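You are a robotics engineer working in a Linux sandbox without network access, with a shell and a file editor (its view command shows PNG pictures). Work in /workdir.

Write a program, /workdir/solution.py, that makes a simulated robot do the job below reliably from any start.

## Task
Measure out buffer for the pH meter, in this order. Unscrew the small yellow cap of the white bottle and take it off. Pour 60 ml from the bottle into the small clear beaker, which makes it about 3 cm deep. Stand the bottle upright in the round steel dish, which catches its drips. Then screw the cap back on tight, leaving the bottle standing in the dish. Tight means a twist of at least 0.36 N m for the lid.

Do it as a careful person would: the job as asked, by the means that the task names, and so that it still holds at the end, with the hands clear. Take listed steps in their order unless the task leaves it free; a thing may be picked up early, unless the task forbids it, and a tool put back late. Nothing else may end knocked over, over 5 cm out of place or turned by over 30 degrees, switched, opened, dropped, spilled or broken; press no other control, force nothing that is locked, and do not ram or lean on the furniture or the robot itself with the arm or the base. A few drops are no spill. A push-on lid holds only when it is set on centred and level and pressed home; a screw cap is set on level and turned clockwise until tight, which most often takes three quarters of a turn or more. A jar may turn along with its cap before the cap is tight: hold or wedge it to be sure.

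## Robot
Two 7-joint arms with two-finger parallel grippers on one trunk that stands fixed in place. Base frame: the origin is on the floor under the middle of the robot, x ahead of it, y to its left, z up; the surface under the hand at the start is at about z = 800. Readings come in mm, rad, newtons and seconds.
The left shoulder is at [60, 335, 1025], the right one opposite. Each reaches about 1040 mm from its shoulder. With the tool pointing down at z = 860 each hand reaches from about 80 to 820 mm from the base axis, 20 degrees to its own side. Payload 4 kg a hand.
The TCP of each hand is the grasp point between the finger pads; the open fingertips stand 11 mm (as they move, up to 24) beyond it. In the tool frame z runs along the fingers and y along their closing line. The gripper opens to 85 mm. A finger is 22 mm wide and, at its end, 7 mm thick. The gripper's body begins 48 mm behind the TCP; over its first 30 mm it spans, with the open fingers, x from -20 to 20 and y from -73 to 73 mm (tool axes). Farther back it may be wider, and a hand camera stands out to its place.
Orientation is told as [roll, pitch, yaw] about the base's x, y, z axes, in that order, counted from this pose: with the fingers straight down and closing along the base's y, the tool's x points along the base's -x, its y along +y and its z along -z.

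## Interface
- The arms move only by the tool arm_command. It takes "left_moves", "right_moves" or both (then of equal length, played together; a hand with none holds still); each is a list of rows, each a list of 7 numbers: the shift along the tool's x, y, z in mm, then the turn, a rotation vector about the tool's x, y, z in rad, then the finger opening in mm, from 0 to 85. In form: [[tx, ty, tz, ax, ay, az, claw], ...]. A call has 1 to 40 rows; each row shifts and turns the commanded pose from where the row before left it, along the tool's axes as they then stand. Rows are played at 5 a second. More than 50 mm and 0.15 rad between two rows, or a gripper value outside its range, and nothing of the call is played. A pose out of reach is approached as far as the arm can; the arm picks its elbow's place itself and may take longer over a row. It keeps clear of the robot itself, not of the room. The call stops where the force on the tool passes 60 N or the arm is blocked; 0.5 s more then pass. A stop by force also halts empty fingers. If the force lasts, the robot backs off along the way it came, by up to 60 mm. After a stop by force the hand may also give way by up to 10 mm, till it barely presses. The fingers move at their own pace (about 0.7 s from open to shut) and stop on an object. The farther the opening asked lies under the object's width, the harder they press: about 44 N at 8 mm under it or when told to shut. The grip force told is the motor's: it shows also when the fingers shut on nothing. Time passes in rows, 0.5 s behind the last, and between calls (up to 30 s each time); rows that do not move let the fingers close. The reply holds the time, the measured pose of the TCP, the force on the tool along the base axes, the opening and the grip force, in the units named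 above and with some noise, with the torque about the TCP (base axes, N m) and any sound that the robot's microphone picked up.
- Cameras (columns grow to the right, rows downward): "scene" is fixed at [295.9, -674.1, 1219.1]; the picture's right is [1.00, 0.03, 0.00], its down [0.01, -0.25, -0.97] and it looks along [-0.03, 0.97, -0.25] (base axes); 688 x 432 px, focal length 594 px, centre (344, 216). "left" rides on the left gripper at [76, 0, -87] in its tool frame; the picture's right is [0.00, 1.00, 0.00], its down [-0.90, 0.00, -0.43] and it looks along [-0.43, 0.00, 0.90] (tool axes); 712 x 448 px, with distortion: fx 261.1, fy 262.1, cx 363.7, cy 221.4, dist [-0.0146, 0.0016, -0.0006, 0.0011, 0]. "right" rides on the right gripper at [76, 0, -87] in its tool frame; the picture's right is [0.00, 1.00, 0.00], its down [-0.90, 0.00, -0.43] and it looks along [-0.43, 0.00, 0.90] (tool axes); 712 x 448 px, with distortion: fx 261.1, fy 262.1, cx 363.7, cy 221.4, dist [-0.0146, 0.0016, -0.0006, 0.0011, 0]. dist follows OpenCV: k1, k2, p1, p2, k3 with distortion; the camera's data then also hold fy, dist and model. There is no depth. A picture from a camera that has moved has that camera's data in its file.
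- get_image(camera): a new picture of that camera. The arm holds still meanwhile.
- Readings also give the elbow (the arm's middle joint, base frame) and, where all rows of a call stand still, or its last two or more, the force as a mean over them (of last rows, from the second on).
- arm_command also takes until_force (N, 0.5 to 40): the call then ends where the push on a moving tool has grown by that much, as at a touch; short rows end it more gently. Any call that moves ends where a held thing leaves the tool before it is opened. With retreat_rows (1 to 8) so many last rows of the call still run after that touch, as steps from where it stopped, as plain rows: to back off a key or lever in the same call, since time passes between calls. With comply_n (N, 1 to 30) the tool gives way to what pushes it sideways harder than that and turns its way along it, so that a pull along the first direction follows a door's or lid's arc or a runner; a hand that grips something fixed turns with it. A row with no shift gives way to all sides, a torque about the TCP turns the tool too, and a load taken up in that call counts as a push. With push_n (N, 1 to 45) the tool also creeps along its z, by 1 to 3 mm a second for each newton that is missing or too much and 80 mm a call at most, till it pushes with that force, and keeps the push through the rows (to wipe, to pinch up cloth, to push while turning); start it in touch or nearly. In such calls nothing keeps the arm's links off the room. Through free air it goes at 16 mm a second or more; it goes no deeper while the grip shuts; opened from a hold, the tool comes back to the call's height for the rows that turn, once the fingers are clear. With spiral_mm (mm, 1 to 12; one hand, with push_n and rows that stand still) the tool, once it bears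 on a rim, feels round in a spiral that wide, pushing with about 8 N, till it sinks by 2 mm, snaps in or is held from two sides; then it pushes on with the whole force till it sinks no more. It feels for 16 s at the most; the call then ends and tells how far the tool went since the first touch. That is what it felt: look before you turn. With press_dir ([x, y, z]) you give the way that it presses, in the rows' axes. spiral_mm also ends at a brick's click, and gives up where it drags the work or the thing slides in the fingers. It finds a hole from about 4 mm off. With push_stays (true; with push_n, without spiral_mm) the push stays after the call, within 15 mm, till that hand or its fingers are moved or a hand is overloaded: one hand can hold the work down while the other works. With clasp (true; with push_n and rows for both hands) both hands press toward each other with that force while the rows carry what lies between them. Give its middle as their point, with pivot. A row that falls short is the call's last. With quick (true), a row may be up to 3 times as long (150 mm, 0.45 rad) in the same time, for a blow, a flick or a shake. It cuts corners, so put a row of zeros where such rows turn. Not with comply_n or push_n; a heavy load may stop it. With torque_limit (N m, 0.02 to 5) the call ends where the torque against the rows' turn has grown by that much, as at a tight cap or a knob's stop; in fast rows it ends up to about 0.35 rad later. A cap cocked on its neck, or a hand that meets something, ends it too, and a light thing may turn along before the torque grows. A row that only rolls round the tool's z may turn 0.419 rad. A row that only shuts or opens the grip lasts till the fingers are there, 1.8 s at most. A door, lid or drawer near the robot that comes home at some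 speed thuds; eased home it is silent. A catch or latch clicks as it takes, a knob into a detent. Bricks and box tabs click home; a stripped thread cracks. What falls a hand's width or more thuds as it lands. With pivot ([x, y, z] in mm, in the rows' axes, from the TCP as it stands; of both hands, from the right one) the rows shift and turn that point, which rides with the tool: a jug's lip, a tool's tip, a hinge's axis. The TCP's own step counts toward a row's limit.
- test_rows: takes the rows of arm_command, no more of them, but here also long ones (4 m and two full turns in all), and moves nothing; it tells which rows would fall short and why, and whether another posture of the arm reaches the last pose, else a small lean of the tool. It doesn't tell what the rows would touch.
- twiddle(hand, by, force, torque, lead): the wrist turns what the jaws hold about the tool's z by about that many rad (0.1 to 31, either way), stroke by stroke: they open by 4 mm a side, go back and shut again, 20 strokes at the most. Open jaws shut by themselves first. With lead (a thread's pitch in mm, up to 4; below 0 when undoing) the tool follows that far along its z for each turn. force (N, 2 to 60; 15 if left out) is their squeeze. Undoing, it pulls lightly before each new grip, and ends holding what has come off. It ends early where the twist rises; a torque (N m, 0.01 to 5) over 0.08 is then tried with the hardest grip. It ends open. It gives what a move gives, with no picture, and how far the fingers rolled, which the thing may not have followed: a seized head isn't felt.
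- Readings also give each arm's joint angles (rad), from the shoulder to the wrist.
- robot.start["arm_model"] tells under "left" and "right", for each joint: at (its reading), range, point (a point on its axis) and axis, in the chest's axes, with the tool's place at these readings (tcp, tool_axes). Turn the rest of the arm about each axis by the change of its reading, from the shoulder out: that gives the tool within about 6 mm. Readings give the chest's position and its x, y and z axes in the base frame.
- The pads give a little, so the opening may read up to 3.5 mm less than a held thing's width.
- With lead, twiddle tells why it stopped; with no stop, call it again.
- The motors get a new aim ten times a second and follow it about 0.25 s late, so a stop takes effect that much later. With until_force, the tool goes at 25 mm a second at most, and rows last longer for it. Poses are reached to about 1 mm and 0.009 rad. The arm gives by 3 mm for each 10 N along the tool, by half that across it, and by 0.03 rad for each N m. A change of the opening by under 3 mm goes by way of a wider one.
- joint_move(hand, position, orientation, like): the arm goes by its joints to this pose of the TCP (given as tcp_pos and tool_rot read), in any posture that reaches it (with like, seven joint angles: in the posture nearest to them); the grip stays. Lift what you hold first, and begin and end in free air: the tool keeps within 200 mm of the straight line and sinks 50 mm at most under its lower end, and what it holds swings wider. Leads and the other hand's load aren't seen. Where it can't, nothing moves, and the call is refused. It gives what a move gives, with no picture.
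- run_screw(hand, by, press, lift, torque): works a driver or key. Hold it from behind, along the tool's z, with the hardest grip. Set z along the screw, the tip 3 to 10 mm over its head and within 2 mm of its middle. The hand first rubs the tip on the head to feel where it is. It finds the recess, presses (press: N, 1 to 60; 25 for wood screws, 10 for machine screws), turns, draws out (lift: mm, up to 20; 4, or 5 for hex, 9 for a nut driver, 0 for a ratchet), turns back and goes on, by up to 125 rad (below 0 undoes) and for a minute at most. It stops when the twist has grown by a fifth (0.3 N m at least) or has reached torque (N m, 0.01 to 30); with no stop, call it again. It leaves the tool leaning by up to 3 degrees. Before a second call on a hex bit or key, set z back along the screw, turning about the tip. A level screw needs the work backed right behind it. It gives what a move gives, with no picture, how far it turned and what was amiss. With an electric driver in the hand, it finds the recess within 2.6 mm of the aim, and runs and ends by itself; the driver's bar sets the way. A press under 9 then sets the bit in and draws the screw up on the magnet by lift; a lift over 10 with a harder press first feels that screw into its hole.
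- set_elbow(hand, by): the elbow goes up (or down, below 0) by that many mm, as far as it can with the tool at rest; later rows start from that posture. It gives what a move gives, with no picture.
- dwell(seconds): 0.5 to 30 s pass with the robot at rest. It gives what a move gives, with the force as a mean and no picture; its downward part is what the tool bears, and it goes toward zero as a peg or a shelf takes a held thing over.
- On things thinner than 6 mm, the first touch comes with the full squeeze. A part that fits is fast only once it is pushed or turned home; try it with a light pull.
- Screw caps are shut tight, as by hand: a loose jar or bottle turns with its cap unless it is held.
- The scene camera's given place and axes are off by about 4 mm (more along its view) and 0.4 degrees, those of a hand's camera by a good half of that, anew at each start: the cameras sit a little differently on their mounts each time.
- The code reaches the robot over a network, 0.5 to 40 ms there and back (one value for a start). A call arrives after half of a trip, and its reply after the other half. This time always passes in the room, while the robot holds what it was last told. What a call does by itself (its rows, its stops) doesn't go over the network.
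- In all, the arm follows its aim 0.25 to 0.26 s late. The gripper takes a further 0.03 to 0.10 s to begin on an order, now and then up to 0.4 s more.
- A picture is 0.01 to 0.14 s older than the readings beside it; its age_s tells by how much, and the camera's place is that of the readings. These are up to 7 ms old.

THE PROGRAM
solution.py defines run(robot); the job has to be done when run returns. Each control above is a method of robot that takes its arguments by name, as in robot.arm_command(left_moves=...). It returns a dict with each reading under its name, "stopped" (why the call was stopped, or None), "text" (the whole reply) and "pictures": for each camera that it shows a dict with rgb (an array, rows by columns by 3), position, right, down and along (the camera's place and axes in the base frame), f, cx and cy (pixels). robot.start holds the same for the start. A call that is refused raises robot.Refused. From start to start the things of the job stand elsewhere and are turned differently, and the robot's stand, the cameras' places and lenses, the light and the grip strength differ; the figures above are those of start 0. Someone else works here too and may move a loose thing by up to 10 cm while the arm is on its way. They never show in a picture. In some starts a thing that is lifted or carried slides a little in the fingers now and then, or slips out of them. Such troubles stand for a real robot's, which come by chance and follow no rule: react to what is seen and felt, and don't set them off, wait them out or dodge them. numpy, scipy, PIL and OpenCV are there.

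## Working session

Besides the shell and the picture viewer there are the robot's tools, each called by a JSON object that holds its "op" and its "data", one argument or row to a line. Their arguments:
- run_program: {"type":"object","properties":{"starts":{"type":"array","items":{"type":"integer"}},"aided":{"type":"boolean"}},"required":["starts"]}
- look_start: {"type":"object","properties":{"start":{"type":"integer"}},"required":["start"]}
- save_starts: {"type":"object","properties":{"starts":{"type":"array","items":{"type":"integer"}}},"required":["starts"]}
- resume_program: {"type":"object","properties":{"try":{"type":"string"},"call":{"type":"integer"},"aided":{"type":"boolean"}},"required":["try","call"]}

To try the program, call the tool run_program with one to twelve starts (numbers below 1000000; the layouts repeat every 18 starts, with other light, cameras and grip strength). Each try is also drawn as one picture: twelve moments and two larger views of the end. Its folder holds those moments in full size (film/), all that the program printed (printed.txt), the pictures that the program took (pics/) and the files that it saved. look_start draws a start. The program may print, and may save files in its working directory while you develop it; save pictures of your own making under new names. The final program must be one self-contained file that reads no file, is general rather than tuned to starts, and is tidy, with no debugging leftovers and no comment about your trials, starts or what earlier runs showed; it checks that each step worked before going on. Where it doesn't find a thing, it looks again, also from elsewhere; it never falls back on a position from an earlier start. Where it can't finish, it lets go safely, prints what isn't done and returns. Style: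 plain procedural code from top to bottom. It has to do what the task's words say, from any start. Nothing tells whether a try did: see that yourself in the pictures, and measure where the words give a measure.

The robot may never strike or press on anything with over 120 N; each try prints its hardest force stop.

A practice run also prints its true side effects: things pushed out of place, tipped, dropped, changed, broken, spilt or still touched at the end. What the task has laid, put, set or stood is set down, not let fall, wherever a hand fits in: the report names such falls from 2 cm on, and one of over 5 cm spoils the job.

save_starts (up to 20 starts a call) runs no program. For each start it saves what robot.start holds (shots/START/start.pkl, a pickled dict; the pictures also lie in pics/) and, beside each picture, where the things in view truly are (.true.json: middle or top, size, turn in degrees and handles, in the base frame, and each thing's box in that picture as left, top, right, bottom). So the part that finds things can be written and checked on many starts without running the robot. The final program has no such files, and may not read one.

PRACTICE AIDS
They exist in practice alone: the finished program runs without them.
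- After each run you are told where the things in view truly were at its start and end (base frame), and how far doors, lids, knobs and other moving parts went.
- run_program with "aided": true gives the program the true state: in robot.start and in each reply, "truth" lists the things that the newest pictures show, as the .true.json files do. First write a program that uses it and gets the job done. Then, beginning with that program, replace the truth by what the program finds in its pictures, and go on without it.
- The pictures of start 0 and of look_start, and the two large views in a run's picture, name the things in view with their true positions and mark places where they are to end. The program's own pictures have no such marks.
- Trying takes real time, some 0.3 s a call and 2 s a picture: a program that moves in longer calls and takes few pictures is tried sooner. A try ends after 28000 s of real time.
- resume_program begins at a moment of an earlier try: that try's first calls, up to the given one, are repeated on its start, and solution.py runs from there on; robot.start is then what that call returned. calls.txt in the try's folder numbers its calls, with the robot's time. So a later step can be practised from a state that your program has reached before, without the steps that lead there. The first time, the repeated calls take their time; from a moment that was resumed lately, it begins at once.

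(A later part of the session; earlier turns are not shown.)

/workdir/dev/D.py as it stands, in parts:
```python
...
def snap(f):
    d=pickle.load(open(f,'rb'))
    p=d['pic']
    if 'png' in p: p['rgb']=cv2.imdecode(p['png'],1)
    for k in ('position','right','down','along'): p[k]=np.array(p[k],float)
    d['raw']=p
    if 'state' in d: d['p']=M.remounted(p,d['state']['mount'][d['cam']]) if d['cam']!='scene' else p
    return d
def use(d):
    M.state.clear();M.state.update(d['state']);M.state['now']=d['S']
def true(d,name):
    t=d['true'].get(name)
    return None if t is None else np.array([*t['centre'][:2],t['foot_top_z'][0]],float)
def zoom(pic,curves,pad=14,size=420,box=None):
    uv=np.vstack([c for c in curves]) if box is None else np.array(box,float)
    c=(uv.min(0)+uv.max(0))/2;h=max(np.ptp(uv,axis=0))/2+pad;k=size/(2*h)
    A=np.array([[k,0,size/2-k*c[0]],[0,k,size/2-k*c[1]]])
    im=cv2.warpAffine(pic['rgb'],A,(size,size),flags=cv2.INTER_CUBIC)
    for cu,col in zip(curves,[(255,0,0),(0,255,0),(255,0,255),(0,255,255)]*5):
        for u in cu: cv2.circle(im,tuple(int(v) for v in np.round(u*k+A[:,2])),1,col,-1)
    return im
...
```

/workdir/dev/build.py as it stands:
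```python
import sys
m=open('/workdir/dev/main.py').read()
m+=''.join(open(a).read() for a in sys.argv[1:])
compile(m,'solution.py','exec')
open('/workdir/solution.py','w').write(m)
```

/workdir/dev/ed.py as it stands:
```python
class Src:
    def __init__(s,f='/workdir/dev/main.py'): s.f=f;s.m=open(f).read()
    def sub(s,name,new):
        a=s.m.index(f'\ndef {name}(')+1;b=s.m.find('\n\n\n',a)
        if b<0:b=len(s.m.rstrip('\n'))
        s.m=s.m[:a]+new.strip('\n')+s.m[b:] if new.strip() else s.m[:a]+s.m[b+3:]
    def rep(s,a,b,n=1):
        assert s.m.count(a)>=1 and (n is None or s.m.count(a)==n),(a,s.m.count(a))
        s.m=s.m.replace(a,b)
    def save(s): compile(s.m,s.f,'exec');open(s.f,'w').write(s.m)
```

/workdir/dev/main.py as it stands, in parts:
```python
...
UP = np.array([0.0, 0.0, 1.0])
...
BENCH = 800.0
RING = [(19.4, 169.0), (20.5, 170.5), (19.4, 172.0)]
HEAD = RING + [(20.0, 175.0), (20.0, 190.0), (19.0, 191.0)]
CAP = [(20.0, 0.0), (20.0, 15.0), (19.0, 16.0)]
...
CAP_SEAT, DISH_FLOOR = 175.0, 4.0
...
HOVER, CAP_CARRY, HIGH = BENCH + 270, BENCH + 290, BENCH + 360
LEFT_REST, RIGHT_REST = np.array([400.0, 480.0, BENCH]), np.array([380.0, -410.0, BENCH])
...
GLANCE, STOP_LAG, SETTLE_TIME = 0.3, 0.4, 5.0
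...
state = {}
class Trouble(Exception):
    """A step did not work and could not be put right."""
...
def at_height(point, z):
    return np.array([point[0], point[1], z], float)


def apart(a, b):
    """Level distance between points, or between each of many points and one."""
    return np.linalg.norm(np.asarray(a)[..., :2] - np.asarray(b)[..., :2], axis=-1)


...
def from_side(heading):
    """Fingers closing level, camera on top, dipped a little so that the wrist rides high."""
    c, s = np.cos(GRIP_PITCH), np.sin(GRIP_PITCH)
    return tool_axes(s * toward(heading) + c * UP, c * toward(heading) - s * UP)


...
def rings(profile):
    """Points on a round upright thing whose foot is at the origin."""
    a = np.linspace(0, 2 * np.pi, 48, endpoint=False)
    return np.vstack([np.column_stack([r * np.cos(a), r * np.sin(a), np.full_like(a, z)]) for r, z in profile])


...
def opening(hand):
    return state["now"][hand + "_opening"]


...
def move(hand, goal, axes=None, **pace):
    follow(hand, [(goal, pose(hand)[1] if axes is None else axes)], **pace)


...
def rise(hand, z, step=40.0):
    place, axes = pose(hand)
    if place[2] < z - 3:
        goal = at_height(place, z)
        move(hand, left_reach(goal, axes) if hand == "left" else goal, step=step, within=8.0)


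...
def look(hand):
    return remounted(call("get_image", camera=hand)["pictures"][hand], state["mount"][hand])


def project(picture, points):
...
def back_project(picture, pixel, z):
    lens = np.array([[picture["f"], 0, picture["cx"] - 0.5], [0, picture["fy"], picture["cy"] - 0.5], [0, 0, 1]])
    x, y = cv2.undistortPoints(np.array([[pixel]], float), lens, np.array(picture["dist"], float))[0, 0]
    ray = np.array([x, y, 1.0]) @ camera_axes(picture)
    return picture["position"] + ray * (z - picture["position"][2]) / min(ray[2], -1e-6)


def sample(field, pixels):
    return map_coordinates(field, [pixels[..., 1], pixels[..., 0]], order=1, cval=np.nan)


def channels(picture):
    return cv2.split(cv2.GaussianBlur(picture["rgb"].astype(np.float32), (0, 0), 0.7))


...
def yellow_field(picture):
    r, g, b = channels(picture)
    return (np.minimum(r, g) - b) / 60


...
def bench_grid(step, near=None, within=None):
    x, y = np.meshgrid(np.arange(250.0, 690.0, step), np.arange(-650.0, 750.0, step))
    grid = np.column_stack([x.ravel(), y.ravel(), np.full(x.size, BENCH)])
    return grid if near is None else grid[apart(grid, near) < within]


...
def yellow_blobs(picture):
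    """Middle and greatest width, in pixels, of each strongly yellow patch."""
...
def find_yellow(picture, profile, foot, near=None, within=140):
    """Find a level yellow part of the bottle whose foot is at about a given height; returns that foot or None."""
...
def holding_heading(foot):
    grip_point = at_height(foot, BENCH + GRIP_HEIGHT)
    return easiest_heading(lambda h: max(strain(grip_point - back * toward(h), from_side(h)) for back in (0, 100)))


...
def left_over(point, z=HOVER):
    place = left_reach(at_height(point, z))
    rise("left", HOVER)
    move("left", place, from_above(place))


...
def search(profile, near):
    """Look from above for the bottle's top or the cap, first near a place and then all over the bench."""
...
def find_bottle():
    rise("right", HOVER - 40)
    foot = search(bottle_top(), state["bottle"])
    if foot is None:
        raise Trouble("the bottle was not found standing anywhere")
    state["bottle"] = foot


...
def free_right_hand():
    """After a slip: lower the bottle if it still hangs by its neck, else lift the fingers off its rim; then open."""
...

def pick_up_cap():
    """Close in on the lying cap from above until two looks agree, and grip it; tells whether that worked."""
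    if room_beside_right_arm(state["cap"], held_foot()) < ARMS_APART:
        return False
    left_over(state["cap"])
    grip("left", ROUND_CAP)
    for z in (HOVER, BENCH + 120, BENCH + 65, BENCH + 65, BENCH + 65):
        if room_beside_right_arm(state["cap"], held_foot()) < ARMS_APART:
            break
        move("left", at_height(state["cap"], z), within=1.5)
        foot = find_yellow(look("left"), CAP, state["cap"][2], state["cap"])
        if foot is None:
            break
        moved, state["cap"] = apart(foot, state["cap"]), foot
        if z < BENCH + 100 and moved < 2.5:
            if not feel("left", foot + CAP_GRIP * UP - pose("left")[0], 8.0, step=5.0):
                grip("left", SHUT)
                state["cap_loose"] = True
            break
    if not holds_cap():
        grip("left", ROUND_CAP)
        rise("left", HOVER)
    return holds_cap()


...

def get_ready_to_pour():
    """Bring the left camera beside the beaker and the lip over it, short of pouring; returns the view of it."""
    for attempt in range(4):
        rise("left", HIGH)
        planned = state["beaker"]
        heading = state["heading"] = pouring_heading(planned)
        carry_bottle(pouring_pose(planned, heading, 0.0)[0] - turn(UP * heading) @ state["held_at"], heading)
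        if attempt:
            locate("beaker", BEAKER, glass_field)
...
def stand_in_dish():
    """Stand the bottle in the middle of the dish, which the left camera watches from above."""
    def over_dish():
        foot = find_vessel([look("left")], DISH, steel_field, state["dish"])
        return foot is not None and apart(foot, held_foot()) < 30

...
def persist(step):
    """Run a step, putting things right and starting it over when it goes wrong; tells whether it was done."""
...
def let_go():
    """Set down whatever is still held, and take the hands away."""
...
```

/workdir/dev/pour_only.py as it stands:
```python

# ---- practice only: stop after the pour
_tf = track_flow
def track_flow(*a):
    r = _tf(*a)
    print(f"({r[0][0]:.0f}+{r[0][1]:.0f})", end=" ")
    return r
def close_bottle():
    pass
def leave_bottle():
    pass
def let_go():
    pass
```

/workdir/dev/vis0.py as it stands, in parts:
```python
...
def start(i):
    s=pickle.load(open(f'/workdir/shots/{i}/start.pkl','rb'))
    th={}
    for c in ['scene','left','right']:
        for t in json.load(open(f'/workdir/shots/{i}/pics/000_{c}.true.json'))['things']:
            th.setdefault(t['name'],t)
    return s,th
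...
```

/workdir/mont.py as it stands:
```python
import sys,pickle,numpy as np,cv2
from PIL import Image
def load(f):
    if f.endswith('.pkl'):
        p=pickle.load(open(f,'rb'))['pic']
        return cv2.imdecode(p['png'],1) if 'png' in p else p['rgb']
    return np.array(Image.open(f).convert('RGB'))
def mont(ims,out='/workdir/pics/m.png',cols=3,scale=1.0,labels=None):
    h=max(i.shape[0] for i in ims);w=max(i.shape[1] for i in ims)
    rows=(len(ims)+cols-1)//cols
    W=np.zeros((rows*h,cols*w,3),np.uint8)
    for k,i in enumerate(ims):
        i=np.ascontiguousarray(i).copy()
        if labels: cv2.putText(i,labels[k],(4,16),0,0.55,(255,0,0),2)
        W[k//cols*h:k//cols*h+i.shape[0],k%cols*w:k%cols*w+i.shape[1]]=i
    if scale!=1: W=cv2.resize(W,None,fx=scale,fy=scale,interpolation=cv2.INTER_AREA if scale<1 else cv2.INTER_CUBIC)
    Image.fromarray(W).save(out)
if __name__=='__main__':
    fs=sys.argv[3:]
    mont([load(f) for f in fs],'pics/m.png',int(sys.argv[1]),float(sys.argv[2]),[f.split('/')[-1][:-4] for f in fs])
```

{"op": "resume_program", "data": {
  "try": "013_start12",
  "call": 28,
  "aided": true
}}

```text
start 12: the program ran to its end; ended at 74 s after 24 calls; force stops 0; side effects: buffer bottle is still touched; picture: runs/023_start12/film.png
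truly, at the start (base frame, mm): buffer bottle middle [302.0, -289.0, 894.0], turned -7.0 degrees; beaker middle [475.0, -429.0, 835.0], turned -161.0 degrees; catch dish middle [453.0, 32.0, 823.0], turned -89.0 degrees; lid middle [302.0, -289.0, 983.0], turned -7.0 degrees; brass eyelet middle [600.0, -80.0, 802.0], turned 90.0 degrees; shoulder pad middle [640.0, 73.0, 806.0]; brass eyelet middle [630.0, -125.0, 802.0], turned 90.0 degrees; brass eyelet middle [600.0, -170.0, 802.0], turned 90.0 degrees; tread block middle [630.0, -500.0, 806.0], turned -95.0 degrees; tread block middle [630.0, -410.0, 806.0], turned -87.0 degrees; lot card middle [620.0, -630.0, 801.0], turned -180.0 degrees; eyelet press ram middle [820.0, -170.0, 937.0], slid to -0.0 (shut 0.0, open 42.0)
truly, at the end (base frame, mm): buffer bottle middle [304.0, -287.0, 894.0], turned -5.0 degrees; beaker middle [475.0, -429.0, 835.0], turned -161.0 degrees; catch dish middle [453.0, 32.0, 823.0], turned -89.0 degrees; lid middle [304.0, -287.0, 983.0], turned -5.0 degrees; leather tab middle [590.0, -280.0, 802.0], turned -90.0 degrees; brass eyelet middle [600.0, -170.0, 802.0], turned 90.0 degrees; tread block middle [630.0, -410.0, 806.0], turned -87.0 degrees; leather tab middle [660.0, -280.0, 802.0], turned -90.0 degrees; brass eyelet middle [600.0, -80.0, 802.0], turned 90.0 degrees; brass eyelet middle [630.0, -125.0, 802.0], turned 90.0 degrees; tread block middle [630.0, -500.0, 806.0], turned -95.0 degrees; shade card middle [630.0, 460.0, 802.0], turned -90.0 degrees; calibration tile middle [620.0, 590.0, 806.0], turned 90.0 degrees
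truly, parts that move: eyelet press ram slides from 0 (shut) to 42 (open) mm: -0 at the start, -0 to -0 on the way, -0 at the end
opening 38.6 [0.8, 0.3, -4.8]
[0] t=45.9 recover
grip 85.0 foot before [ 303. -288.  800.] after [ 304. -287.  800.] 0
[5] t=57.0 grip_bottle
grip 0.0 foot before [ 304. -287.  800.] after [ 304. -287.  800.] 0
   [24] t=74.2 held_at [  0.35   0.   107.87] open 76.9 tilt 0
```

```bash
cd /workdir && python3 dev/build.py dev/hooks_w.py dev/pour_only.py
```

```text
(no output)
```

{"op": "run_program", "data": {
  "starts": [24,28,31,34],
  "aided": true
}}

```text
start 24: the program ran to its end; ended at 255 s after 96 calls; force stops 0; side effects: buffer bottle is still touched; picture: runs/024_start24/film.png
truly, at the start (base frame, mm): buffer bottle middle [393.0, -133.0, 894.0], turned -66.0 degrees; beaker middle [459.0, -447.0, 835.0], turned 114.0 degrees; catch dish middle [346.0, 175.0, 823.0], turned 9.0 degrees; lid middle [393.0, -133.0, 983.0], turned -66.0 degrees; shoulder pad middle [640.0, 23.0, 806.0]; brass eyelet middle [600.0, -130.0, 802.0], turned 90.0 degrees; brass eyelet middle [630.0, -175.0, 802.0], turned 90.0 degrees; brass eyelet middle [600.0, -220.0, 802.0], turned 90.0 degrees; shoulder pad middle [640.0, 213.0, 806.0]
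truly, at the end (base frame, mm): buffer bottle middle [361.0, -410.0, 988.0], turned -103.0 degrees; beaker middle [459.0, -447.0, 835.0], turned 114.0 degrees; catch dish middle [346.0, 175.0, 823.0], turned 9.0 degrees; leather tab middle [590.0, -330.0, 802.0], turned -90.0 degrees; leather tab middle [660.0, -330.0, 802.0], turned -90.0 degrees; tread block middle [630.0, -460.0, 806.0], turned -87.0 degrees; brass eyelet middle [600.0, -220.0, 802.0], turned 90.0 degrees; tread block middle [630.0, -550.0, 806.0], turned -95.0 degrees; brass eyelet middle [600.0, -130.0, 802.0], turned 90.0 degrees; eyelet press ram middle [820.0, -220.0, 937.0], slid to -0.0 (shut 0.0, open 42.0); lot card middle [620.0, -680.0, 801.0], turned -180.0 degrees; hardness tester head middle [856.0, -500.0, 1042.0], slid to 68.9 (shut 0.0, open 70.0); hardness tester middle [875.0, -500.0, 985.0], turned -90.0 degrees; shoulder pad middle [640.0, 23.0, 806.0]
truly, parts that move: eyelet press ram slides from 0 (shut) to 42 (open) mm: -0 at the start, -0 to -0 on the way, -0 at the end; needle detector power switch turns from -7 (shut) to 7 (open) degrees: -7 at the start, -7 to -7 on the way, -7 at the end; needle detector sense dial turns from 0 (shut) to 60 (open) degrees: 0 at the start, 0 to 0 on the way, 0 at the end; colour meter read button slides from 0 (shut) to 3 (open) mm: -0 at the start, -0 to -0 on the way, -0 at the end; colour meter power switch turns from -7 (shut) to 7 (open) degrees: -7 at the start, -7 to -7 on the way, -7 at the end; hardness tester head slides from 0 (shut) to 70 (open) mm: 68.9 at the start, 68.9 to 68.9 on the way, 68.9 at the end
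[0] t=0.0 survey
[8] t=22.0 grip_bottle
   [26] t=43.2 held_at [  1.32  -0.   107.75] open 78.8 tilt 0
[26] t=43.2 unscrew_cap
   [32] twiddle dz 8.2  -4.904 strokes: 3 stopped: it has come off its thread and i
[33] t=73.2 lay_cap_down
[40] t=95.7 pour
78.0:0 79.0:0 80.0:0 81.0:0 82.0:11 82.5:19 (19+27) 83.1:26 (26+31) 83.2:37 (36+31) 83.2:40 (40+33) 83.2:45 (44+30) 83.2:46 (47+26) 83.2:49 (49+23) 83.2:53 (52+21) 83.2:55 (54+19) 83.2:56 (56+17) 75.7:61 WEIGHED {'full': np.float64(4.640000000000001), 'rest': np.float64(4.05)} 60.14271151885839 seen 60.81145854932082
Done: about 61 ml poured, and the bottle stands capped in the dish

start 28: the program ran to its end; ended at 241 s after 98 calls; force stops 0; side effects: buffer bottle is still touched; picture: runs/024_start28/film.png
truly, at the start (base frame, mm): buffer bottle middle [303.0, -142.0, 894.0], turned -153.0 degrees; beaker middle [528.0, -268.0, 835.0], turned 83.0 degrees; catch dish middle [425.0, 242.0, 823.0], turned -45.0 degrees; lid middle [303.0, -142.0, 983.0], turned -153.0 degrees; shoulder pad middle [640.0, 23.0, 806.0]; shoulder pad middle [640.0, 213.0, 806.0]; brass eyelet middle [600.0, -130.0, 802.0], turned 90.0 degrees; needle detector sense dial middle [809.0, 89.0, 872.0], turned to 0.0 degrees (shut 0.0, open 60.0); leather tab middle [590.0, -330.0, 802.0], turned -90.0 degrees; brass eyelet middle [630.0, -175.0, 802.0], turned 90.0 degrees
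truly, at the end (base frame, mm): buffer bottle middle [424.0, -267.0, 985.0], turned 165.0 degrees; beaker middle [528.0, -268.0, 835.0], turned 83.0 degrees; catch dish middle [425.0, 242.0, 823.0], turned -45.0 degrees; brass eyelet middle [600.0, -130.0, 802.0], turned 90.0 degrees; brass eyelet middle [630.0, -175.0, 802.0], turned 90.0 degrees; brass eyelet middle [600.0, -220.0, 802.0], turned 90.0 degrees; shoulder pad middle [640.0, 23.0, 806.0]; leather tab middle [590.0, -330.0, 802.0], turned -90.0 degrees; leather tab middle [660.0, -330.0, 802.0], turned -90.0 degrees; eyelet press ram middle [820.0, -220.0, 937.0], slid to -0.0 (shut 0.0, open 42.0); lid middle [320.0, 30.0, 808.0], turned 82.0 degrees; needle detector sense dial middle [809.0, 89.0, 872.0], turned to 0.0 degrees (shut 0.0, open 60.0); tread block middle [630.0, -460.0, 806.0], turned -87.0 degrees; shoulder pad middle [640.0, 213.0, 806.0]; tread block middle [630.0, -550.0, 806.0], turned -95.0 degrees
truly, parts that move: needle detector sense dial turns from 0 (shut) to 60 (open) degrees: 0 at the start, 0 to 0 on the way, 0 at the end; eyelet press ram slides from 0 (shut) to 42 (open) mm: -0 at the start, -0 to -0 on the way, -0 at the end
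[0] t=0.0 survey
[8] t=10.1 grip_bottle
   [24] t=28.0 held_at [  0.31  -0.   109.61] open 79.0 tilt 0
[24] t=28.0 unscrew_cap
   [29] twiddle dz 8.5  [0.288, 1.012] fingers rolled: -5.079 strokes: 3 stopped: i
[30] t=57.5 lay_cap_down
[37] t=82.0 pour
   [43] t=89.9 held_at [  3.28  -0.   111.31] open 77.2 tilt 1
   [51] t=155.3 held_at [  5.52  -0.   115.28] open 76.9 tilt 50
78.0:0 79.0:0 80.0:0 81.0:0 82.0:6 82.4:19 (18+36) 82.6:25 (25+32) 82.6:29 (30+45) 82.6:35 (35+41) 82.6:36 (38+35) 82.6:41 (41+31) 82.6:43 (44+27) 82.6:45 (46+24) 82.6:46 (48+21) 82.6:47 (49+18) 82.6:54 (52+17) 82.6:52 (53+14) 82.6:51 (54+12) 82.6:54 (55+11) 83.2:59 (58+9) 75.8:62 WEIGHED {'full': np.float64(4.65), 'rest': np.float64(4.105)} 55.55555555555555 seen 62.07315400546115
Done: about 62 ml poured, and the bottle stands capped in the dish

start 31: the program ran to its end; ended at 173 s after 109 calls; force stops 0; side effects: none; picture: runs/024_start31/film.png
truly, at the start (base frame, mm): buffer bottle middle [516.0, 160.0, 894.0], turned 14.0 degrees; beaker middle [341.0, 33.0, 835.0], turned -94.0 degrees; catch dish middle [394.0, 453.0, 823.0], turned -83.0 degrees; lid middle [516.0, 160.0, 983.0], turned 14.0 degrees; brass eyelet middle [600.0, -130.0, 802.0], turned 90.0 degrees; shoulder pad middle [640.0, 23.0, 806.0]; brass eyelet middle [630.0, -175.0, 802.0], turned 90.0 degrees; brass eyelet middle [600.0, -220.0, 802.0], turned 90.0 degrees
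truly, at the end (base frame, mm): buffer bottle middle [512.0, 166.0, 894.0], turned 12.0 degrees; beaker middle [341.0, 33.0, 835.0], turned -94.0 degrees; catch dish middle [394.0, 453.0, 823.0], turned -83.0 degrees; lid middle [514.0, 610.0, 808.0], turned -93.0 degrees; calibration tile middle [620.0, 540.0, 806.0], turned 90.0 degrees; colour meter power switch middle [825.0, 582.0, 1005.0], turned to -7.0 degrees (shut -7.0, open 7.0); colour meter read button middle [826.0, 510.0, 1006.0], slid to -0.0 (shut 0.0, open 3.0); plated coupon middle [640.0, 660.0, 802.0], turned -90.0 degrees; plated coupon middle [640.0, 740.0, 802.0], turned -90.0 degrees; shade card middle [630.0, 410.0, 802.0], turned -90.0 degrees; plating gauge power switch middle [813.0, 730.0, 856.0], turned to -7.0 degrees (shut -7.0, open 7.0); plating gauge middle [837.0, 730.0, 862.0], turned -90.0 degrees; colour meter middle [895.0, 540.0, 925.0], turned -90.0 degrees; bag sealer seconds dial middle [748.0, 900.0, 836.0], turned to 0.0 degrees (shut 0.0, open 120.0)
truly, parts that move: needle detector sense dial turns from 0 (shut) to 60 (open) degrees: 0 at the start, 0 to 0 on the way, 0 at the end; eyelet press ram slides from 0 (shut) to 42 (open) mm: -0 at the start, -0 to -0 on the way, -0 at the end; needle detector power switch turns from -7 (shut) to 7 (open) degrees: -7 at the start, -7 to -7 on the way, -7 at the end; plating gauge power switch turns from -7 (shut) to 7 (open) degrees: -7 at the start, -7 to -7 on the way, -7 at the end; colour meter power switch turns from -7 (shut) to 7 (open) degrees: -7 at the start, -7 to -7 on the way, -7 at the end; colour meter read button slides from 0 (shut) to 3 (open) mm: -0 at the start, -0 to -0 on the way, -0 at the end; bag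 sealer seconds dial turns from 0 (shut) to 120 (open) degrees: 0 at the start, 0 to 0 on the way, 0 at the end
[0] t=0.0 survey
[8] t=21.3 grip_bottle
   [24] t=39.4 held_at [  0.21   0.   108.12] open 79.2 tilt 0
[24] t=39.4 unscrew_cap
   [30] twiddle dz 9.3  -5.428 strokes: 3 stopped: it has come off its thread and i
[31] t=69.2 lay_cap_down
   [34] held_cap [-0.89 -0.7  25.08] tilt 1
[39] t=95.7 pour
Trouble: the bottle has left the fingers
[40] t=97.6 recover
   [45] find_yellow buffer bottle None err None
   [47] find_yellow buffer bottle [572.42 537.53 800.  ] err [ 60.42 371.53  -0.  ]
[47] t=107.0 grip_bottle
   [53] find_yellow buffer bottle None err None
   [56] find_yellow buffer bottle [624.08 632.48 800.  ] err [112.08 466.48  -0.  ]
   [61] find_yellow buffer bottle None err None
   [65] find_yellow buffer bottle None err None
   [67] find_yellow buffer bottle None err None
   [69] find_yellow buffer bottle None err None
Trouble: the left hand did not get to [ 420.   80. 1160.]: it fell short
[73] t=134.5 recover
[73] t=134.5 grip_bottle
   [78] find_yellow buffer bottle None err None
   [81] find_yellow buffer bottle [620.83 661.08 800.  ] err [108.83 495.08  -0.  ]
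   [86] find_yellow buffer bottle None err None
   [89] find_yellow buffer bottle [616.2 664.7 800. ] err [104.2 498.7  -0. ]
   [94] find_yellow buffer bottle None err None
   [97] find_yellow buffer bottle None err None
   [99] find_yellow buffer bottle [ 554.82 1380.49  800.  ] err [  42.82 1214.49    0.  ]
Trouble: the right hand did not get to [ 516. 1236. 1090.]: it fell short
[105] t=168.9 recover
[105] t=168.9 grip_bottle
   [109] t=172.6 arm_command stopped=stopped in row 1 (left hand): the arm was blocked (hand on the other arm);  []
Trouble: the left hand did not get to [ 400.  480. 1160.]: stopped in row 1 (left hand): the arm was blocked (hand on the other arm); the commanded pose is now the measured one
Not done: pouring, capping the bottle, leaving it in the dish

start 34: the program ran to its end; ended at 270 s after 114 calls; force stops 0; side effects: buffer bottle is still touched; picture: runs/024_start34/film.png
truly, at the start (base frame, mm): buffer bottle middle [367.0, -278.0, 894.0], turned -157.0 degrees; beaker middle [492.0, -262.0, 835.0], turned 2.0 degrees; catch dish middle [419.0, 172.0, 823.0], turned -172.0 degrees; lid middle [367.0, -278.0, 983.0], turned -157.0 degrees; tread block middle [680.0, -460.0, 806.0], turned -87.0 degrees; leather tab middle [640.0, -330.0, 802.0], turned -90.0 degrees; tread block middle [680.0, -550.0, 806.0], turned -95.0 degrees
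truly, at the end (base frame, mm): buffer bottle middle [388.0, -271.0, 986.0], turned -158.0 degrees; beaker middle [492.0, -262.0, 835.0], turned 2.0 degrees; catch dish middle [419.0, 172.0, 823.0], turned -172.0 degrees; brass eyelet middle [650.0, -130.0, 802.0], turned 90.0 degrees; brass eyelet middle [650.0, -220.0, 802.0], turned 90.0 degrees; brass eyelet middle [680.0, -175.0, 802.0], turned 90.0 degrees; shoulder pad middle [690.0, 23.0, 806.0]; leather tab middle [640.0, -330.0, 802.0], turned -90.0 degrees; leather tab middle [710.0, -330.0, 802.0], turned -90.0 degrees; eyelet press ram middle [870.0, -220.0, 937.0], slid to -0.0 (shut 0.0, open 42.0); shoulder pad middle [690.0, 213.0, 806.0]; tread block middle [680.0, -460.0, 806.0], turned -87.0 degrees; needle detector sense dial middle [859.0, 89.0, 872.0], turned to 0.0 degrees (shut 0.0, open 60.0); tread block middle [680.0, -550.0, 806.0], turned -95.0 degrees
truly, parts that move: eyelet press ram slides from 0 (shut) to 42 (open) mm: -0 at the start, -0 to -0 on the way, -0 at the end; needle detector sense dial turns from 0 (shut) to 60 (open) degrees: 0 at the start, 0 to 0 on the way, 0 at the end
[0] t=0.0 survey
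[8] t=21.8 grip_bottle
   [25] t=43.2 held_at [  0.51   0.   108.1 ] open 77.0 tilt 0
[25] t=43.2 unscrew_cap
[25] t=43.2 stand_on_bench
   [46] twiddle dz 9.1  -4.904 strokes: 3 stopped: it has come off its thread and i
[47] t=86.9 lay_cap_down
[54] t=109.7 pour
78.0:0 79.0:0 80.0:0 81.0:0 82.0:3 82.7:20 (17+44) 82.7:29 (29+40) 82.7:32 (32+34) 82.7:35 (35+30) 82.7:41 (42+22) 82.7:44 (45+28) 82.7:46 (47+25) 82.7:48 (49+22) 82.7:50 (51+19) 82.7:53 (53+17) 82.7:53 (54+15) 82.7:57 (56+14) 82.7:55 (57+11) 82.7:58 (58+10) 75.3:63 WEIGHED {'full': np.float64(4.665), 'rest': np.float64(4.029999999999999)} 64.72986748216114 seen 62.67769225853552
Done: about 63 ml poured, and the bottle stands capped in the dish
```

```bash
cd /workdir/dev && python3 - <<'E'
from D import *
from main import *
ims=[]
for f in ('024_start31/s045_left.pkl','024_start31/s047_left.pkl','018_start3/s046_left.pkl','018_start3/s048_left.pkl'):
    d=snap('../runs/'+f);use(d);p=d['p'];t=true(d,'buffer bottle')
    print(f,t,state['bottle'],p['position'],[(np.round(m),round(w)) for m,w in yellow_blobs(p)],find_yellow(p,RING,BENCH))
    ims.append(np.hstack([cv2.resize(p['rgb'],(534,336)),zoom(p,[],pad=25,size=336,box=project(p,rings(RING)+t))]))
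cv2.imwrite('../pics/m.png',np.vstack([np.hstack(ims[:2]),np.hstack(ims[2:])])[...,::-1])
E
```

```text
024_start31/s045_left.pkl [512. 166. 800.] [516.6 160.1 800. ] [ 467.2    96.39 1252.46] [(array([482., 313.]), 15)] None
024_start31/s047_left.pkl [512. 166. 800.] [516.6 160.1 800. ] [ 445.47  204.29 1251.49] [(array([371., 350.]), 20), (array([406., 299.]), 16)] [572.42 537.53 800.  ]
018_start3/s046_left.pkl [491. -69. 800.] [499.8 -73.9 800. ] [ 400.67  -78.38 1245.83] [(array([338., 174.]), 18), (array([418.,  81.]), 30)] None
018_start3/s048_left.pkl [491. -69. 800.] [499.8 -73.9 800. ] [ 400.54   -1.15 1248.63] [(array([ 39., 379.]), 86), (array([260., 122.]), 39), (array([382.,  49.]), 32)] [490.08 -69.67 800.  ]
```

View /workdir/pics/m.png

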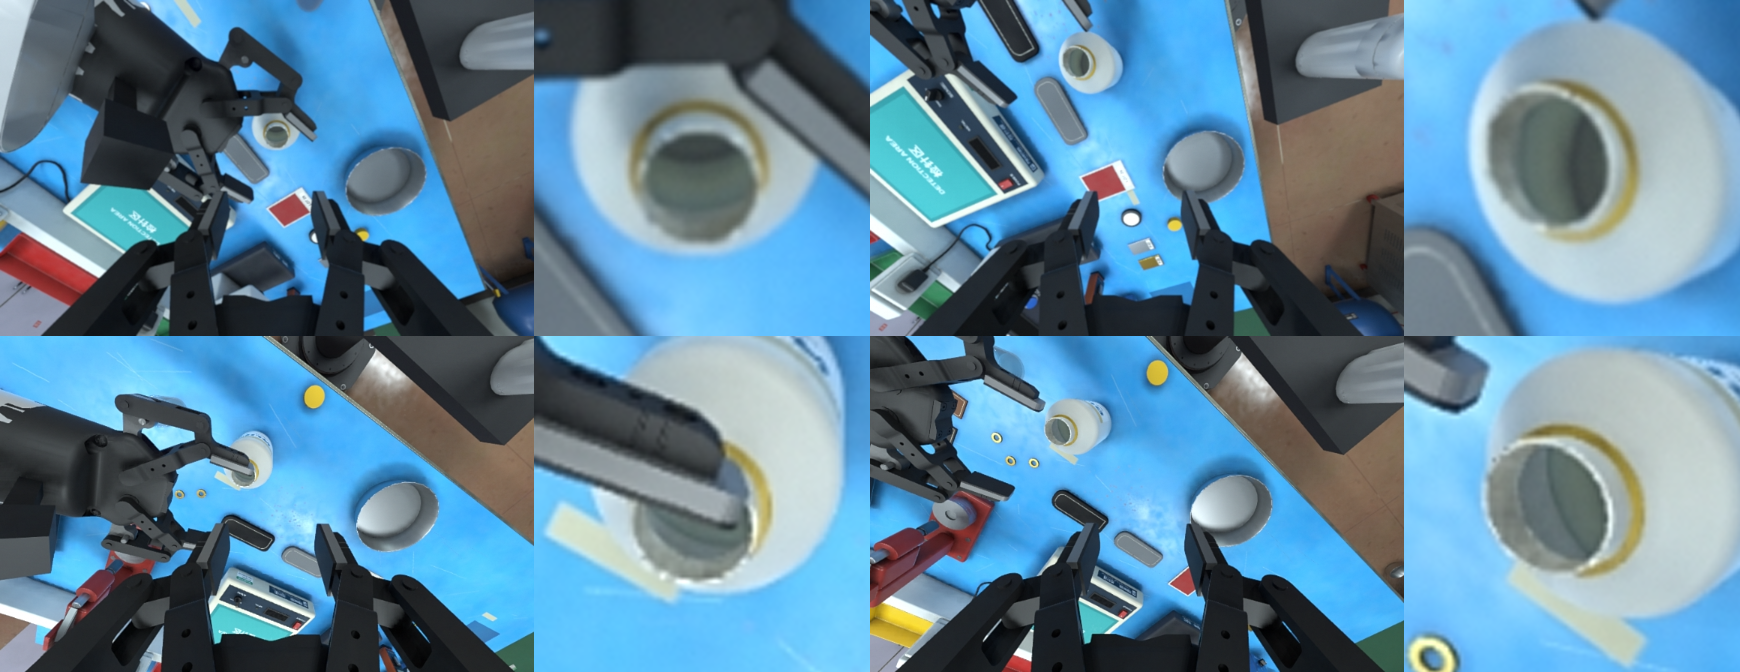

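```bash
cd /workdir/dev && cat > t22.py <<'E'
from D import *
from main import *
rows=[]
for f in sorted(glob.glob('../runs/0*/s*_*.pkl')):
    if 'state' in f.split('/')[-1] or 'scene' in f: continue
    try: d=snap(f)
    except Exception: continue
    if 'p' not in d or 'where' not in d: continue
    b=d['true'].get('buffer bottle');w=d['where'];st=d['state']
    if not b or b.get('tilt',0)>2 or 'mount' not in st or not np.any(st['mount'][d['cam']]): continue
    t=true(d,'buffer bottle');p=d['p'];uv=project(p,t+170*UP)
    z=(t+170*UP-p['position'])@p['along']
    inview=z>50 and 25<uv[0]<687 and 25<uv[1]<423
    if d['cam']=='right' and 'grip_bottle' not in w: continue
    lid=d['true'].get('lid');capped=st.get('capped',True)
    if d['cam']=='left' and (st.get('tilt') or 'held_cap' in w): continue
    rows.append((f,d['cam'],bool(inview),capped,float(np.linalg.norm(t+170*UP-p['position'])),[x for x in w if x in ('over_dish','locate','search','grip_bottle','pick_up_cap','survey','unscrew_cap','get_ready_to_pour')][-1:]))
pickle.dump(rows,open('views.pkl','wb'))
from collections import Counter
print(Counter((r[1],r[2],r[3],*r[5]) for r in rows))
o=[]
for f,cam,iv,capped,dist,w in rows:
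    if iv and not capped and w and w[0] in('over_dish','search','grip_bottle'):
        d=snap(f);t=true(d,'buffer bottle');p=d['p']
        r=find_yellow(p,RING,t[2]);y=sample(yellow_field(p),project(p,rings([(19.5,172)])+t+[[0,0,0]]))
        o.append(f"{f[8:-4].replace('_start','/').replace('_left','L').replace('_right','R')} d{dist:.0f} y{np.nanpercentile(y,75):.1f} {'-' if r is None else round(float(apart(r,t)))}")
print('; '.join(o))
E
python3 t22.py
```

```text
Counter({('right', True, True, 'grip_bottle'): 293, ('left', False, False, 'pick_up_cap'): 79, ('left', True, True, 'unscrew_cap'): 41, ('left', False, False, 'get_ready_to_pour'): 33, ('left', False, False, 'locate'): 28, ('right', True, False, 'grip_bottle'): 24, ('left', True, False): 17, ('left', True, False, 'over_dish'): 15, ('left', False, False, 'search'): 14, ('left', True, False, 'pick_up_cap'): 12, ('left', False, True): 11, ('left', True, False, 'search'): 11, ('left', False, True, 'locate'): 7, ('left', True, True): 7, ('left', False, True, 'get_ready_to_pour'): 6, ('left', True, True, 'search'): 5, ('right', False, False, 'grip_bottle'): 5, ('left', False, True, 'pick_up_cap'): 4, ('left', True, True, 'get_ready_to_pour'): 2, ('left', True, False, 'locate'): 1})
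010/2/s064L d294 y1.1 0; 010/2/s069R d261 y1.0 2; 010/2/s071R d198 y1.3 0; 010/2/s075R d149 y1.4 1; 010/2/s077R d115 y1.6 1; 010/2/s079R d81 y1.5 1; 010/2/s081R d82 y1.5 1; 013/12/s083L d290 y0.8 1; 013/12/s089R d269 y1.4 1; 013/12/s091R d203 y1.6 4; 013/12/s093R d154 y1.9 5; 013/12/s096R d123 y2.0 5; 013/12/s101R d89 y2.2 -; 013/12/s103R d89 y2.2 -; 014/0/s121L d203 y1.0 1; 014/0/s129L d186 y0.8 1; 014/0/s140L d276 y0.6 348; 014/0/s142L d271 y0.8 -; 014/0/s168L d191 y0.8 1; 014/0/s179L d274 y0.6 352; 014/14/s106L d193 y0.5 -; 014/14/s117L d277 y0.9 -; 014/14/s138L d284 y0.8 299; 014/14/s165L d188 y1.2 1; 014/14/s176L d278 y0.9 -; 014/9/s041L d305 y0.8 1; 014/9/s137L d188 y1.1 0; 014/9/s148L d276 y0.7 1; 016/3/s112L d185 y0.6 2; 016/3/s123L d276 y0.9 -; 016/9/s109L d188 y0.8 1; 016/9/s120L d276 y0.9 -; 018/3/s046L d290 y0.6 -; 018/3/s048L d301 y0.9 1; 018/3/s053R d255 y0.9 2; 018/3/s056R d191 y1.3 2; 018/3/s059R d140 y1.4 3; 018/3/s064R d106 y1.3 2; 018/3/s068R d72 y1.2 2; 018/3/s070R d73 y1.7 1; 021/3/s005L d293 y-0.1 -; 021/3/s007L d312 y1.0 0; 021/3/s012R d255 y1.2 1; 021/3/s015R d187 y1.5 2; 021/3/s017R d140 y1.8 3; 021/3/s022R d105 y1.8 2; 021/3/s026R d72 y1.8 2; 021/3/s028R d73 y1.5 2; 024/31/s045L d294 y0.3 -; 024/31/s047L d292 y0.2 376
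```

```bash
cd /workdir/dev && cat > t23.py <<'E'
from D import *
from main import *
import time
def white_field(picture):
    colours = np.array(channels(picture))
    return ((colours.min(0) > 0.7 * colours.max(0)) & (colours.max(0) > 90)).astype(np.float32)
def scores(picture, near, z):
    grid = bench_grid(2.5, near, 200) + (z-BENCH)*UP
    ring, shoulder = (project(picture, grid[:, None] + rings([part])[::2]) for part in ((19.5, 171.0), (29.0, 155.0)))
    yellow = yellow_field(picture)
    lead = np.clip(np.nan_to_num(sample(yellow, ring) - sample(yellow, shoulder)), 0, 0.4) / 0.4
    score = (lead * np.nan_to_num(sample(white_field(picture), shoulder))).mean(1)
    return grid, score
rows=pickle.load(open('views.pkl','rb'))
pos=[];neg=[];t0=time.time();n=0
for f,cam,iv,capped,dist,w in rows:
    if cam!='left' or (capped and iv and w==['unscrew_cap']) or w==['get_ready_to_pour']: continue
    d=snap(f);t=true(d,'buffer bottle');p=d['p']
    if p['position'][2]<1200: continue
    near=back_project(p,(363,190),BENCH+170);n+=1
    g,s=scores(p,near,t[2] if iv and w!=['locate'] else BENCH)
    close=apart(g,t)<8;far=apart(g,t)>45
    name=f[8:-9].replace('_start','/')
    if iv and close.any(): pos.append((round(s[close].max(),2),round(float(apart(g[s.argmax()],t))),name,'c' if capped else 'o'))
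    neg.append((round(s[far].max(),2),name,iv))
print(n,(time.time()-t0)/n)
print(' '.join(f'{a}/{b}{d}' for a,b,c,d in sorted(pos)));print([p for p in sorted(pos)[:5]]);print(sorted(neg)[::-1][:8])
E
python3 t23.py 2>&1 | sed 's/np.float[0-9]*//g'
```

```text
102 0.20658297865998512
0.4699999988079071/2o 0.6100000143051147/26o 0.6299999952316284/2o 0.6700000166893005/2o 0.6700000166893005/2o 0.6700000166893005/4c 0.6800000071525574/1o 0.6800000071525574/2o 0.6899999976158142/0o 0.6899999976158142/1c 0.6899999976158142/2o 0.699999988079071/1o 0.699999988079071/2o 0.699999988079071/2o 0.7099999785423279/1o 0.7099999785423279/2c 0.7200000286102295/1o 0.7300000190734863/2o 0.7300000190734863/2o 0.7400000095367432/2o 0.7400000095367432/2o 0.75/2c 0.75/2c 0.75/14c 0.7599999904632568/1c 0.7599999904632568/2o 0.7699999809265137/0o 0.7699999809265137/1c 0.800000011920929/2o 0.800000011920929/2o 0.800000011920929/2o 0.800000011920929/2o 0.8100000023841858/1o 0.8100000023841858/1o 0.8199999928474426/2o 0.8199999928474426/2o 0.8199999928474426/3o 0.8299999833106995/3o 0.8399999737739563/2o 0.8399999737739563/6c 0.8600000143051147/1o 0.8600000143051147/3o 0.8799999952316284/3o 0.8899999856948853/2o 0.9399999976158142/4o 0.9599999785423279/2o 0.9700000286102295/1o 0.9700000286102295/3o 0.9800000190734863/0o 0.9900000095367432/2o 1.0/1o 1.0/2o
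[((0.47), 2, '021/3/s005', 'o'), ((0.61), 26, '021/3/s007', 'o'), ((0.63), 2, '018/3/s046', 'o'), ((0.67), 2, '010/1/s137', 'o'), ((0.67), 2, '013/12/s175', 'o')]
[((0.48), '014/14/s138', True), ((0.46), '013/12/s032', True), ((0.45), '014/14/s144', False), ((0.43), '023/12/s005', True), ((0.4), '014/0/s058', False), ((0.4), '013/12/s175', True), ((0.38), '013/8/s123', False), ((0.36), '022/8/s005', True)]
```

```bash
cd /workdir/dev && python3 - <<'E'
from ed import Src
s=Src()
s.rep('''def refit_yellow(''','''def spot_bottle(picture):
    """The bottle from above, open or not, is a white shoulder round a yellow ring; returns its foot or None."""
    grid = bench_grid(2.5, back_project(picture, (picture["cx"], picture["cy"]), BENCH + CAP_SEAT), 220)
    ring, shoulder = (project(picture, grid[:, None] + rings([part])[::2]) for part in ((19.5, 171.0), (29.0, 155.0)))
    colours, yellow = np.array(channels(picture)), yellow_field(picture)
    white = ((colours.min(0) > 0.7 * colours.max(0)) & (colours.max(0) > 90)).astype(np.float32)
    lead = np.clip((sample(yellow, ring) - sample(yellow, shoulder)) / 0.4, 0, 1)
    score = np.nan_to_num(lead * sample(white, shoulder)).mean(1)
    return grid[score.argmax()] if score.max(initial=0) > 0.53 else None


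def refit_yellow(''')
s.sub("search",'''def search(find, near):
    """Look from above for the bottle or the cap, first near a place and then all over the bench."""
    for station in (near, near + [-40, 120, 0], [400, 350], [420, 80], [330, -150], [380, 600]):
        left_over(station, HIGH)
        foot = find(look("left"))
        if foot is not None:
            return foot
    return None
''')
s.sub("find_bottle",'''def find_bottle():
    """Take the right hand out of the way and search with the left."""
    rise("right", HOVER)
    move("right", at_height(RIGHT_REST, HOVER), from_side(holding_heading(RIGHT_REST)))
    foot = search(spot_bottle, state["bottle"])
    if foot is None:
        raise Trouble("the bottle was not found standing anywhere")
    state["bottle"] = foot
''')
s.rep('''search(CAP, state["cap"])''','''search(lambda picture: find_yellow(picture, CAP, BENCH), state["cap"])''')
s.rep('''        free_right_hand()
        find_bottle()
''','''        free_right_hand()
''')
s.rep("GLANCE, STOP_LAG, SETTLE_TIME = 0.3, 0.4, 5.0","GLANCE, STOP_LAG, SETTLE_TIME = 0.3, 0.7, 5.0")
s.save()
E
python3 - <<'E'
from D import *
from main import *
# how well does the cap search tell the cap from other yellow things?
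bad=[];n=hit=0
for f,cam,iv,capped,dist,w in pickle.load(open('views.pkl','rb')):
    if cam!='left': continue
    d=snap(f);p=d['p']
    if p['position'][2]<1200: continue
    r=find_yellow(p,CAP,BENCH);t=true(d,'lid');n+=1
    if r is not None:
        if t is not None and apart(r,t)<15 and t[2]<810: hit+=1
        else: bad.append((f[8:-9],r.round().tolist(),None if t is None else t.tolist()))
print(n,hit,len(bad),bad[:12])
E
ls ../runs/024_start31/state*; sed -n 39,42p ../runs/024_start31/calls.txt
```

```text
102 60 14 [('011_start3/s110', [678.0, 738.0, 800.0], [341.0, -19.0, 800.0]), ('011_start3/s113', [678.0, 738.0, 800.0], [341.0, -19.0, 800.0]), ('012_start3/s108', [682.0, 739.0, 800.0], [340.0, -30.0, 800.0]), ('012_start3/s111', [681.0, 739.0, 800.0], [340.0, -30.0, 800.0]), ('012_start7/s113', [696.0, 688.0, 800.0], [341.0, 51.0, 800.0]), ('012_start7/s116', [695.0, 689.0, 800.0], [341.0, 51.0, 800.0]), ('014_start0/s121', [653.0, 727.0, 800.0], [390.0, 321.0, 800.0]), ('014_start0/s165', [643.0, 734.0, 800.0], [418.0, 255.0, 1142.0]), ('014_start0/s168', [641.0, 734.0, 800.0], [418.0, 255.0, 1142.0]), ('014_start0/s179', [644.0, 734.0, 800.0], [418.0, 255.0, 1142.0]), ('014_start14/s176', [704.0, 736.0, 800.0], [406.0, 447.0, 1137.0]), ('016_start3/s108', [686.0, 739.0, 800.0], [339.0, -30.0, 800.0])]
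../runs/024_start31/state024.pkl
../runs/024_start31/state031.pkl
../runs/024_start31/state039.pkl
../runs/024_start31/state040.pkl
../runs/024_start31/state073.pkl
../runs/024_start31/state105.pkl
39 95.7 s joint_move
40 97.6 s arm_command
41 98.4 s arm_command
42 100.1 s arm_command
```

```bash
cd /workdir/dev && cat > t24.py <<'E'
from D import *
import main
from main import *
last=[]
_fo=main.fit_outline
def fo(*a,**k):
    r=_fo(*a,**k);last.append(r);return r
main.fit_outline=fo
res={k:[] for k in ('cap+','cap-','head+','head-')}
for f,cam,iv,capped,dist,w in pickle.load(open('views.pkl','rb')):
    d=snap(f);p=d['p']
    if p['along'][2]>-0.7: continue
    for name,prof,t in (('cap',CAP,true(d,'lid')),('head',HEAD,true(d,'buffer bottle'))):
        if name=='head' and iv and not capped: continue
        if name=='cap' and (capped or t is None): continue
        last.clear();find_yellow(p,prof,BENCH)
        for fit,sup in last:
            if sup<0.4: continue
            uv=project(p,fit+UP*(8 if name=='cap' else 183))
            r,g,b=[float(sample(c,uv[None])[0]) for c in channels(p)]
            ok=apart(fit,t)<15
            res[name+'+-'[not ok]].append((sup,b/r,float(apart(fit,p['position']))))
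for k,v in res.items():
    v=np.array(v);print(k,len(v),*([np.nanpercentile(v[:,i],[0,5,50,95,100]) for i in range(3)] if len(v) else []))
E
python3 t24.py
```

```text
cap+ 146 [0.6  0.86 1.   1.   1.  ] [0.22 0.26 0.31 0.44 0.52] [  8.06  73.55  77.06 273.64 419.35]
cap- 34 [0.41 0.42 0.56 0.65 0.67] [0.24 0.4  0.41 0.47 0.54] [ 285.75  399.17  598.18  683.36 1057.39]
head+ 47 [0.53 0.91 0.97 1.   1.  ] [0.21 0.3  0.38 0.46 1.07] [ 71.77  74.57  78.16 162.16 173.64]
head- 0
```

```bash
cd /workdir/dev && python3 - <<'E'
from ed import Src
s=Src()
s.rep("def find_yellow(picture, profile, foot, near=None, within=140):","def find_yellow(picture, profile, foot, near=None, within=140, least_support=0.4):")
s.rep("    best, best_support = None, 0.4\n","    best, best_support = None, least_support\n")
s.rep("find_yellow(picture, CAP, BENCH), state","find_yellow(picture, CAP, BENCH, least_support=0.75), state")
s.save()
E
cat > res.py <<'E'

def run(robot):
    state.update(pickle.load(open("/workdir/runs/024_start31/state040.pkl", "rb")))
    state.update(robot=robot, now=dict(robot.start))
    print("opening", opening("right"), robot.start["right_ft_force"])
    free_right_hand()
    state["bottle"] = state["bottle"] + [-60, -170, 0]
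    for step in (recover, pour, close_bottle, leave_bottle):
        print(step.__name__, persist(step))
    let_go()
E
cd .. && python3 dev/build.py dev/hooks.py dev/res.py
```

```text
(no output)
```

{"op": "resume_program", "data": {
  "try": "024_start31",
  "call": 40,
  "aided": true
}}

```text
start 31: the program ran to its end; ended at 280 s after 148 calls; force stops 0; side effects: none; picture: runs/025_start31/film.png
truly, at the start (base frame, mm): buffer bottle middle [516.0, 160.0, 894.0], turned 14.0 degrees; beaker middle [341.0, 33.0, 835.0], turned -94.0 degrees; catch dish middle [394.0, 453.0, 823.0], turned -83.0 degrees; lid middle [516.0, 160.0, 983.0], turned 14.0 degrees; brass eyelet middle [600.0, -130.0, 802.0], turned 90.0 degrees; shoulder pad middle [640.0, 23.0, 806.0]; brass eyelet middle [630.0, -175.0, 802.0], turned 90.0 degrees; brass eyelet middle [600.0, -220.0, 802.0], turned 90.0 degrees
truly, at the end (base frame, mm): buffer bottle middle [393.0, 456.0, 898.0], turned 23.0 degrees; beaker middle [341.0, 33.0, 835.0], turned -94.0 degrees; catch dish middle [394.0, 453.0, 823.0], turned -83.0 degrees; lid middle [393.0, 456.0, 987.0], turned -15.0 degrees; shade card middle [630.0, 410.0, 802.0], turned -90.0 degrees; shoulder pad middle [640.0, 213.0, 806.0]; calibration tile middle [620.0, 540.0, 806.0], turned 90.0 degrees; colour meter read button middle [826.0, 510.0, 1006.0], slid to -0.0 (shut 0.0, open 3.0)
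truly, parts that move: needle detector sense dial turns from 0 (shut) to 60 (open) degrees: 0 at the start, 0 to 0 on the way, 0 at the end; eyelet press ram slides from 0 (shut) to 42 (open) mm: -0 at the start, -0 to -0 on the way, -0 at the end; needle detector power switch turns from -7 (shut) to 7 (open) degrees: -7 at the start, -7 to -7 on the way, -7 at the end; plating gauge power switch turns from -7 (shut) to 7 (open) degrees: -7 at the start, -7 to -7 on the way, -7 at the end; colour meter power switch turns from -7 (shut) to 7 (open) degrees: -7 at the start, -7 to -7 on the way, -7 at the end; colour meter read button slides from 0 (shut) to 3 (open) mm: -0 at the start, -0 to -0 on the way, -0 at the end; bag sealer seconds dial turns from 0 (shut) to 120 (open) degrees: 0 at the start, 0 to 0 on the way, 0 at the end
opening 30.6 [0.5, 0.8, -0.5]
[3] t=98.9 recover
[3] t=98.9 grip_bottle
   [8] find_yellow buffer bottle None err None
   [13] find_yellow buffer bottle None err None
   [23] find_yellow buffer bottle None err None
   [28] find_yellow buffer bottle None err None
   [43] t=144.7 held_at [ -1.83   0.   107.73] open 79.0 tilt 0
g True
[43] t=144.7 pour
78.0:0 79.0:0 80.0:0 81.0:0 82.0:5 82.5:17 82.7:27 82.7:31 82.7:34 82.7:37 82.7:42 82.7:45 82.7:46 82.7:49 82.7:50 82.7:53 82.7:54 82.7:55 82.7:56 82.7:58 75.2:61 g True
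[98] t=183.0 stand_in_dish
   [118] t=206.4 held_at [ -1.08   0.   110.33] open 78.7 tilt 0
[119] t=206.4 pick_up_cap
[131] t=218.7 set_cap_on
   [139] t=232.2 arm_command stopped=stopped in row 3 (left hand): it sank and bears again, or is held from two  []
[139] t=232.2 screw_cap_on
   [140] twiddle dz -2.1  4.503 strokes: 4 stopped: the twist at the wrist rose to th
   [143] cap_gap -0.6396770246430685
close_bottle True
[143] t=272.9 release_bottle
leave_bottle True
```

```bash
cd /workdir/dev && python3 - <<'E'
from D import *
from main import *
ims=[]
for f in sorted(glob.glob('../runs/025_start31/s0[0-4]*_*.pkl')):
    d=snap(f)
    if 'grip_bottle' not in d['where'] and 'search' not in d['where']: continue
    use(d);p=d['p'];t=true(d,'buffer bottle')
    uv=project(p,rings([(20,171)])+t);y=sample(yellow_field(p),uv);k=np.nanargmax(y) if np.isfinite(y).any() else 0
    r=refit_yellow(p,RING,state['bottle']) if d['cam']=='right' else spot_bottle(p)
    print(f[-14:],d['where'][-2],'belief err',(state['bottle']-t)[:2].round(),'rgb',[round(float(np.nan_to_num(sample(c,uv[k][None])[0]))) for c in channels(p)],'refit/spot',None if r is None else (r-t).round())
    ims.append(zoom(p,[],pad=40,size=240,box=uv))
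ims=ims[:12]
while len(ims)%6: ims.append(ims[0]*0)
cv2.imwrite('../pics/m.png',np.vstack([np.hstack(ims[i:i+6]) for i in range(0,len(ims),6)])[...,::-1])
E
```

```text
s008_right.pkl grip_bottle belief err [ -59. -172.] rgb [198, 196, 159] refit/spot [ -32. -219.   80.]
s013_right.pkl grip_bottle belief err [ -32. -219.] rgb [165, 166, 137] refit/spot None
/s017_left.pkl search belief err [ -32. -219.] rgb [132, 134, 109] refit/spot [-17. -31.   0.]
s023_right.pkl grip_bottle belief err [-17. -31.] rgb [184, 175, 120] refit/spot [ 3. -6.  5.]
s028_right.pkl grip_bottle belief err [ 3. -6.] rgb [169, 158, 97] refit/spot [ 3. -3.  3.]
s030_right.pkl grip_bottle belief err [ 3. -3.] rgb [180, 165, 89] refit/spot [ 2. -1.  3.]
s034_right.pkl grip_bottle belief err [1. 4.] rgb [183, 164, 67] refit/spot [2. 0. 2.]
s038_right.pkl grip_bottle belief err [2. 0.] rgb [211, 188, 78] refit/spot [ 3. -1.  3.]
s041_right.pkl grip_bottle belief err [ 3. -1.] rgb [186, 166, 65] refit/spot [ 2. -2.  2.]
s043_right.pkl check_hold belief err [-1. -4.] rgb [180, 159, 65] refit/spot [ 1. -2.  3.]
```

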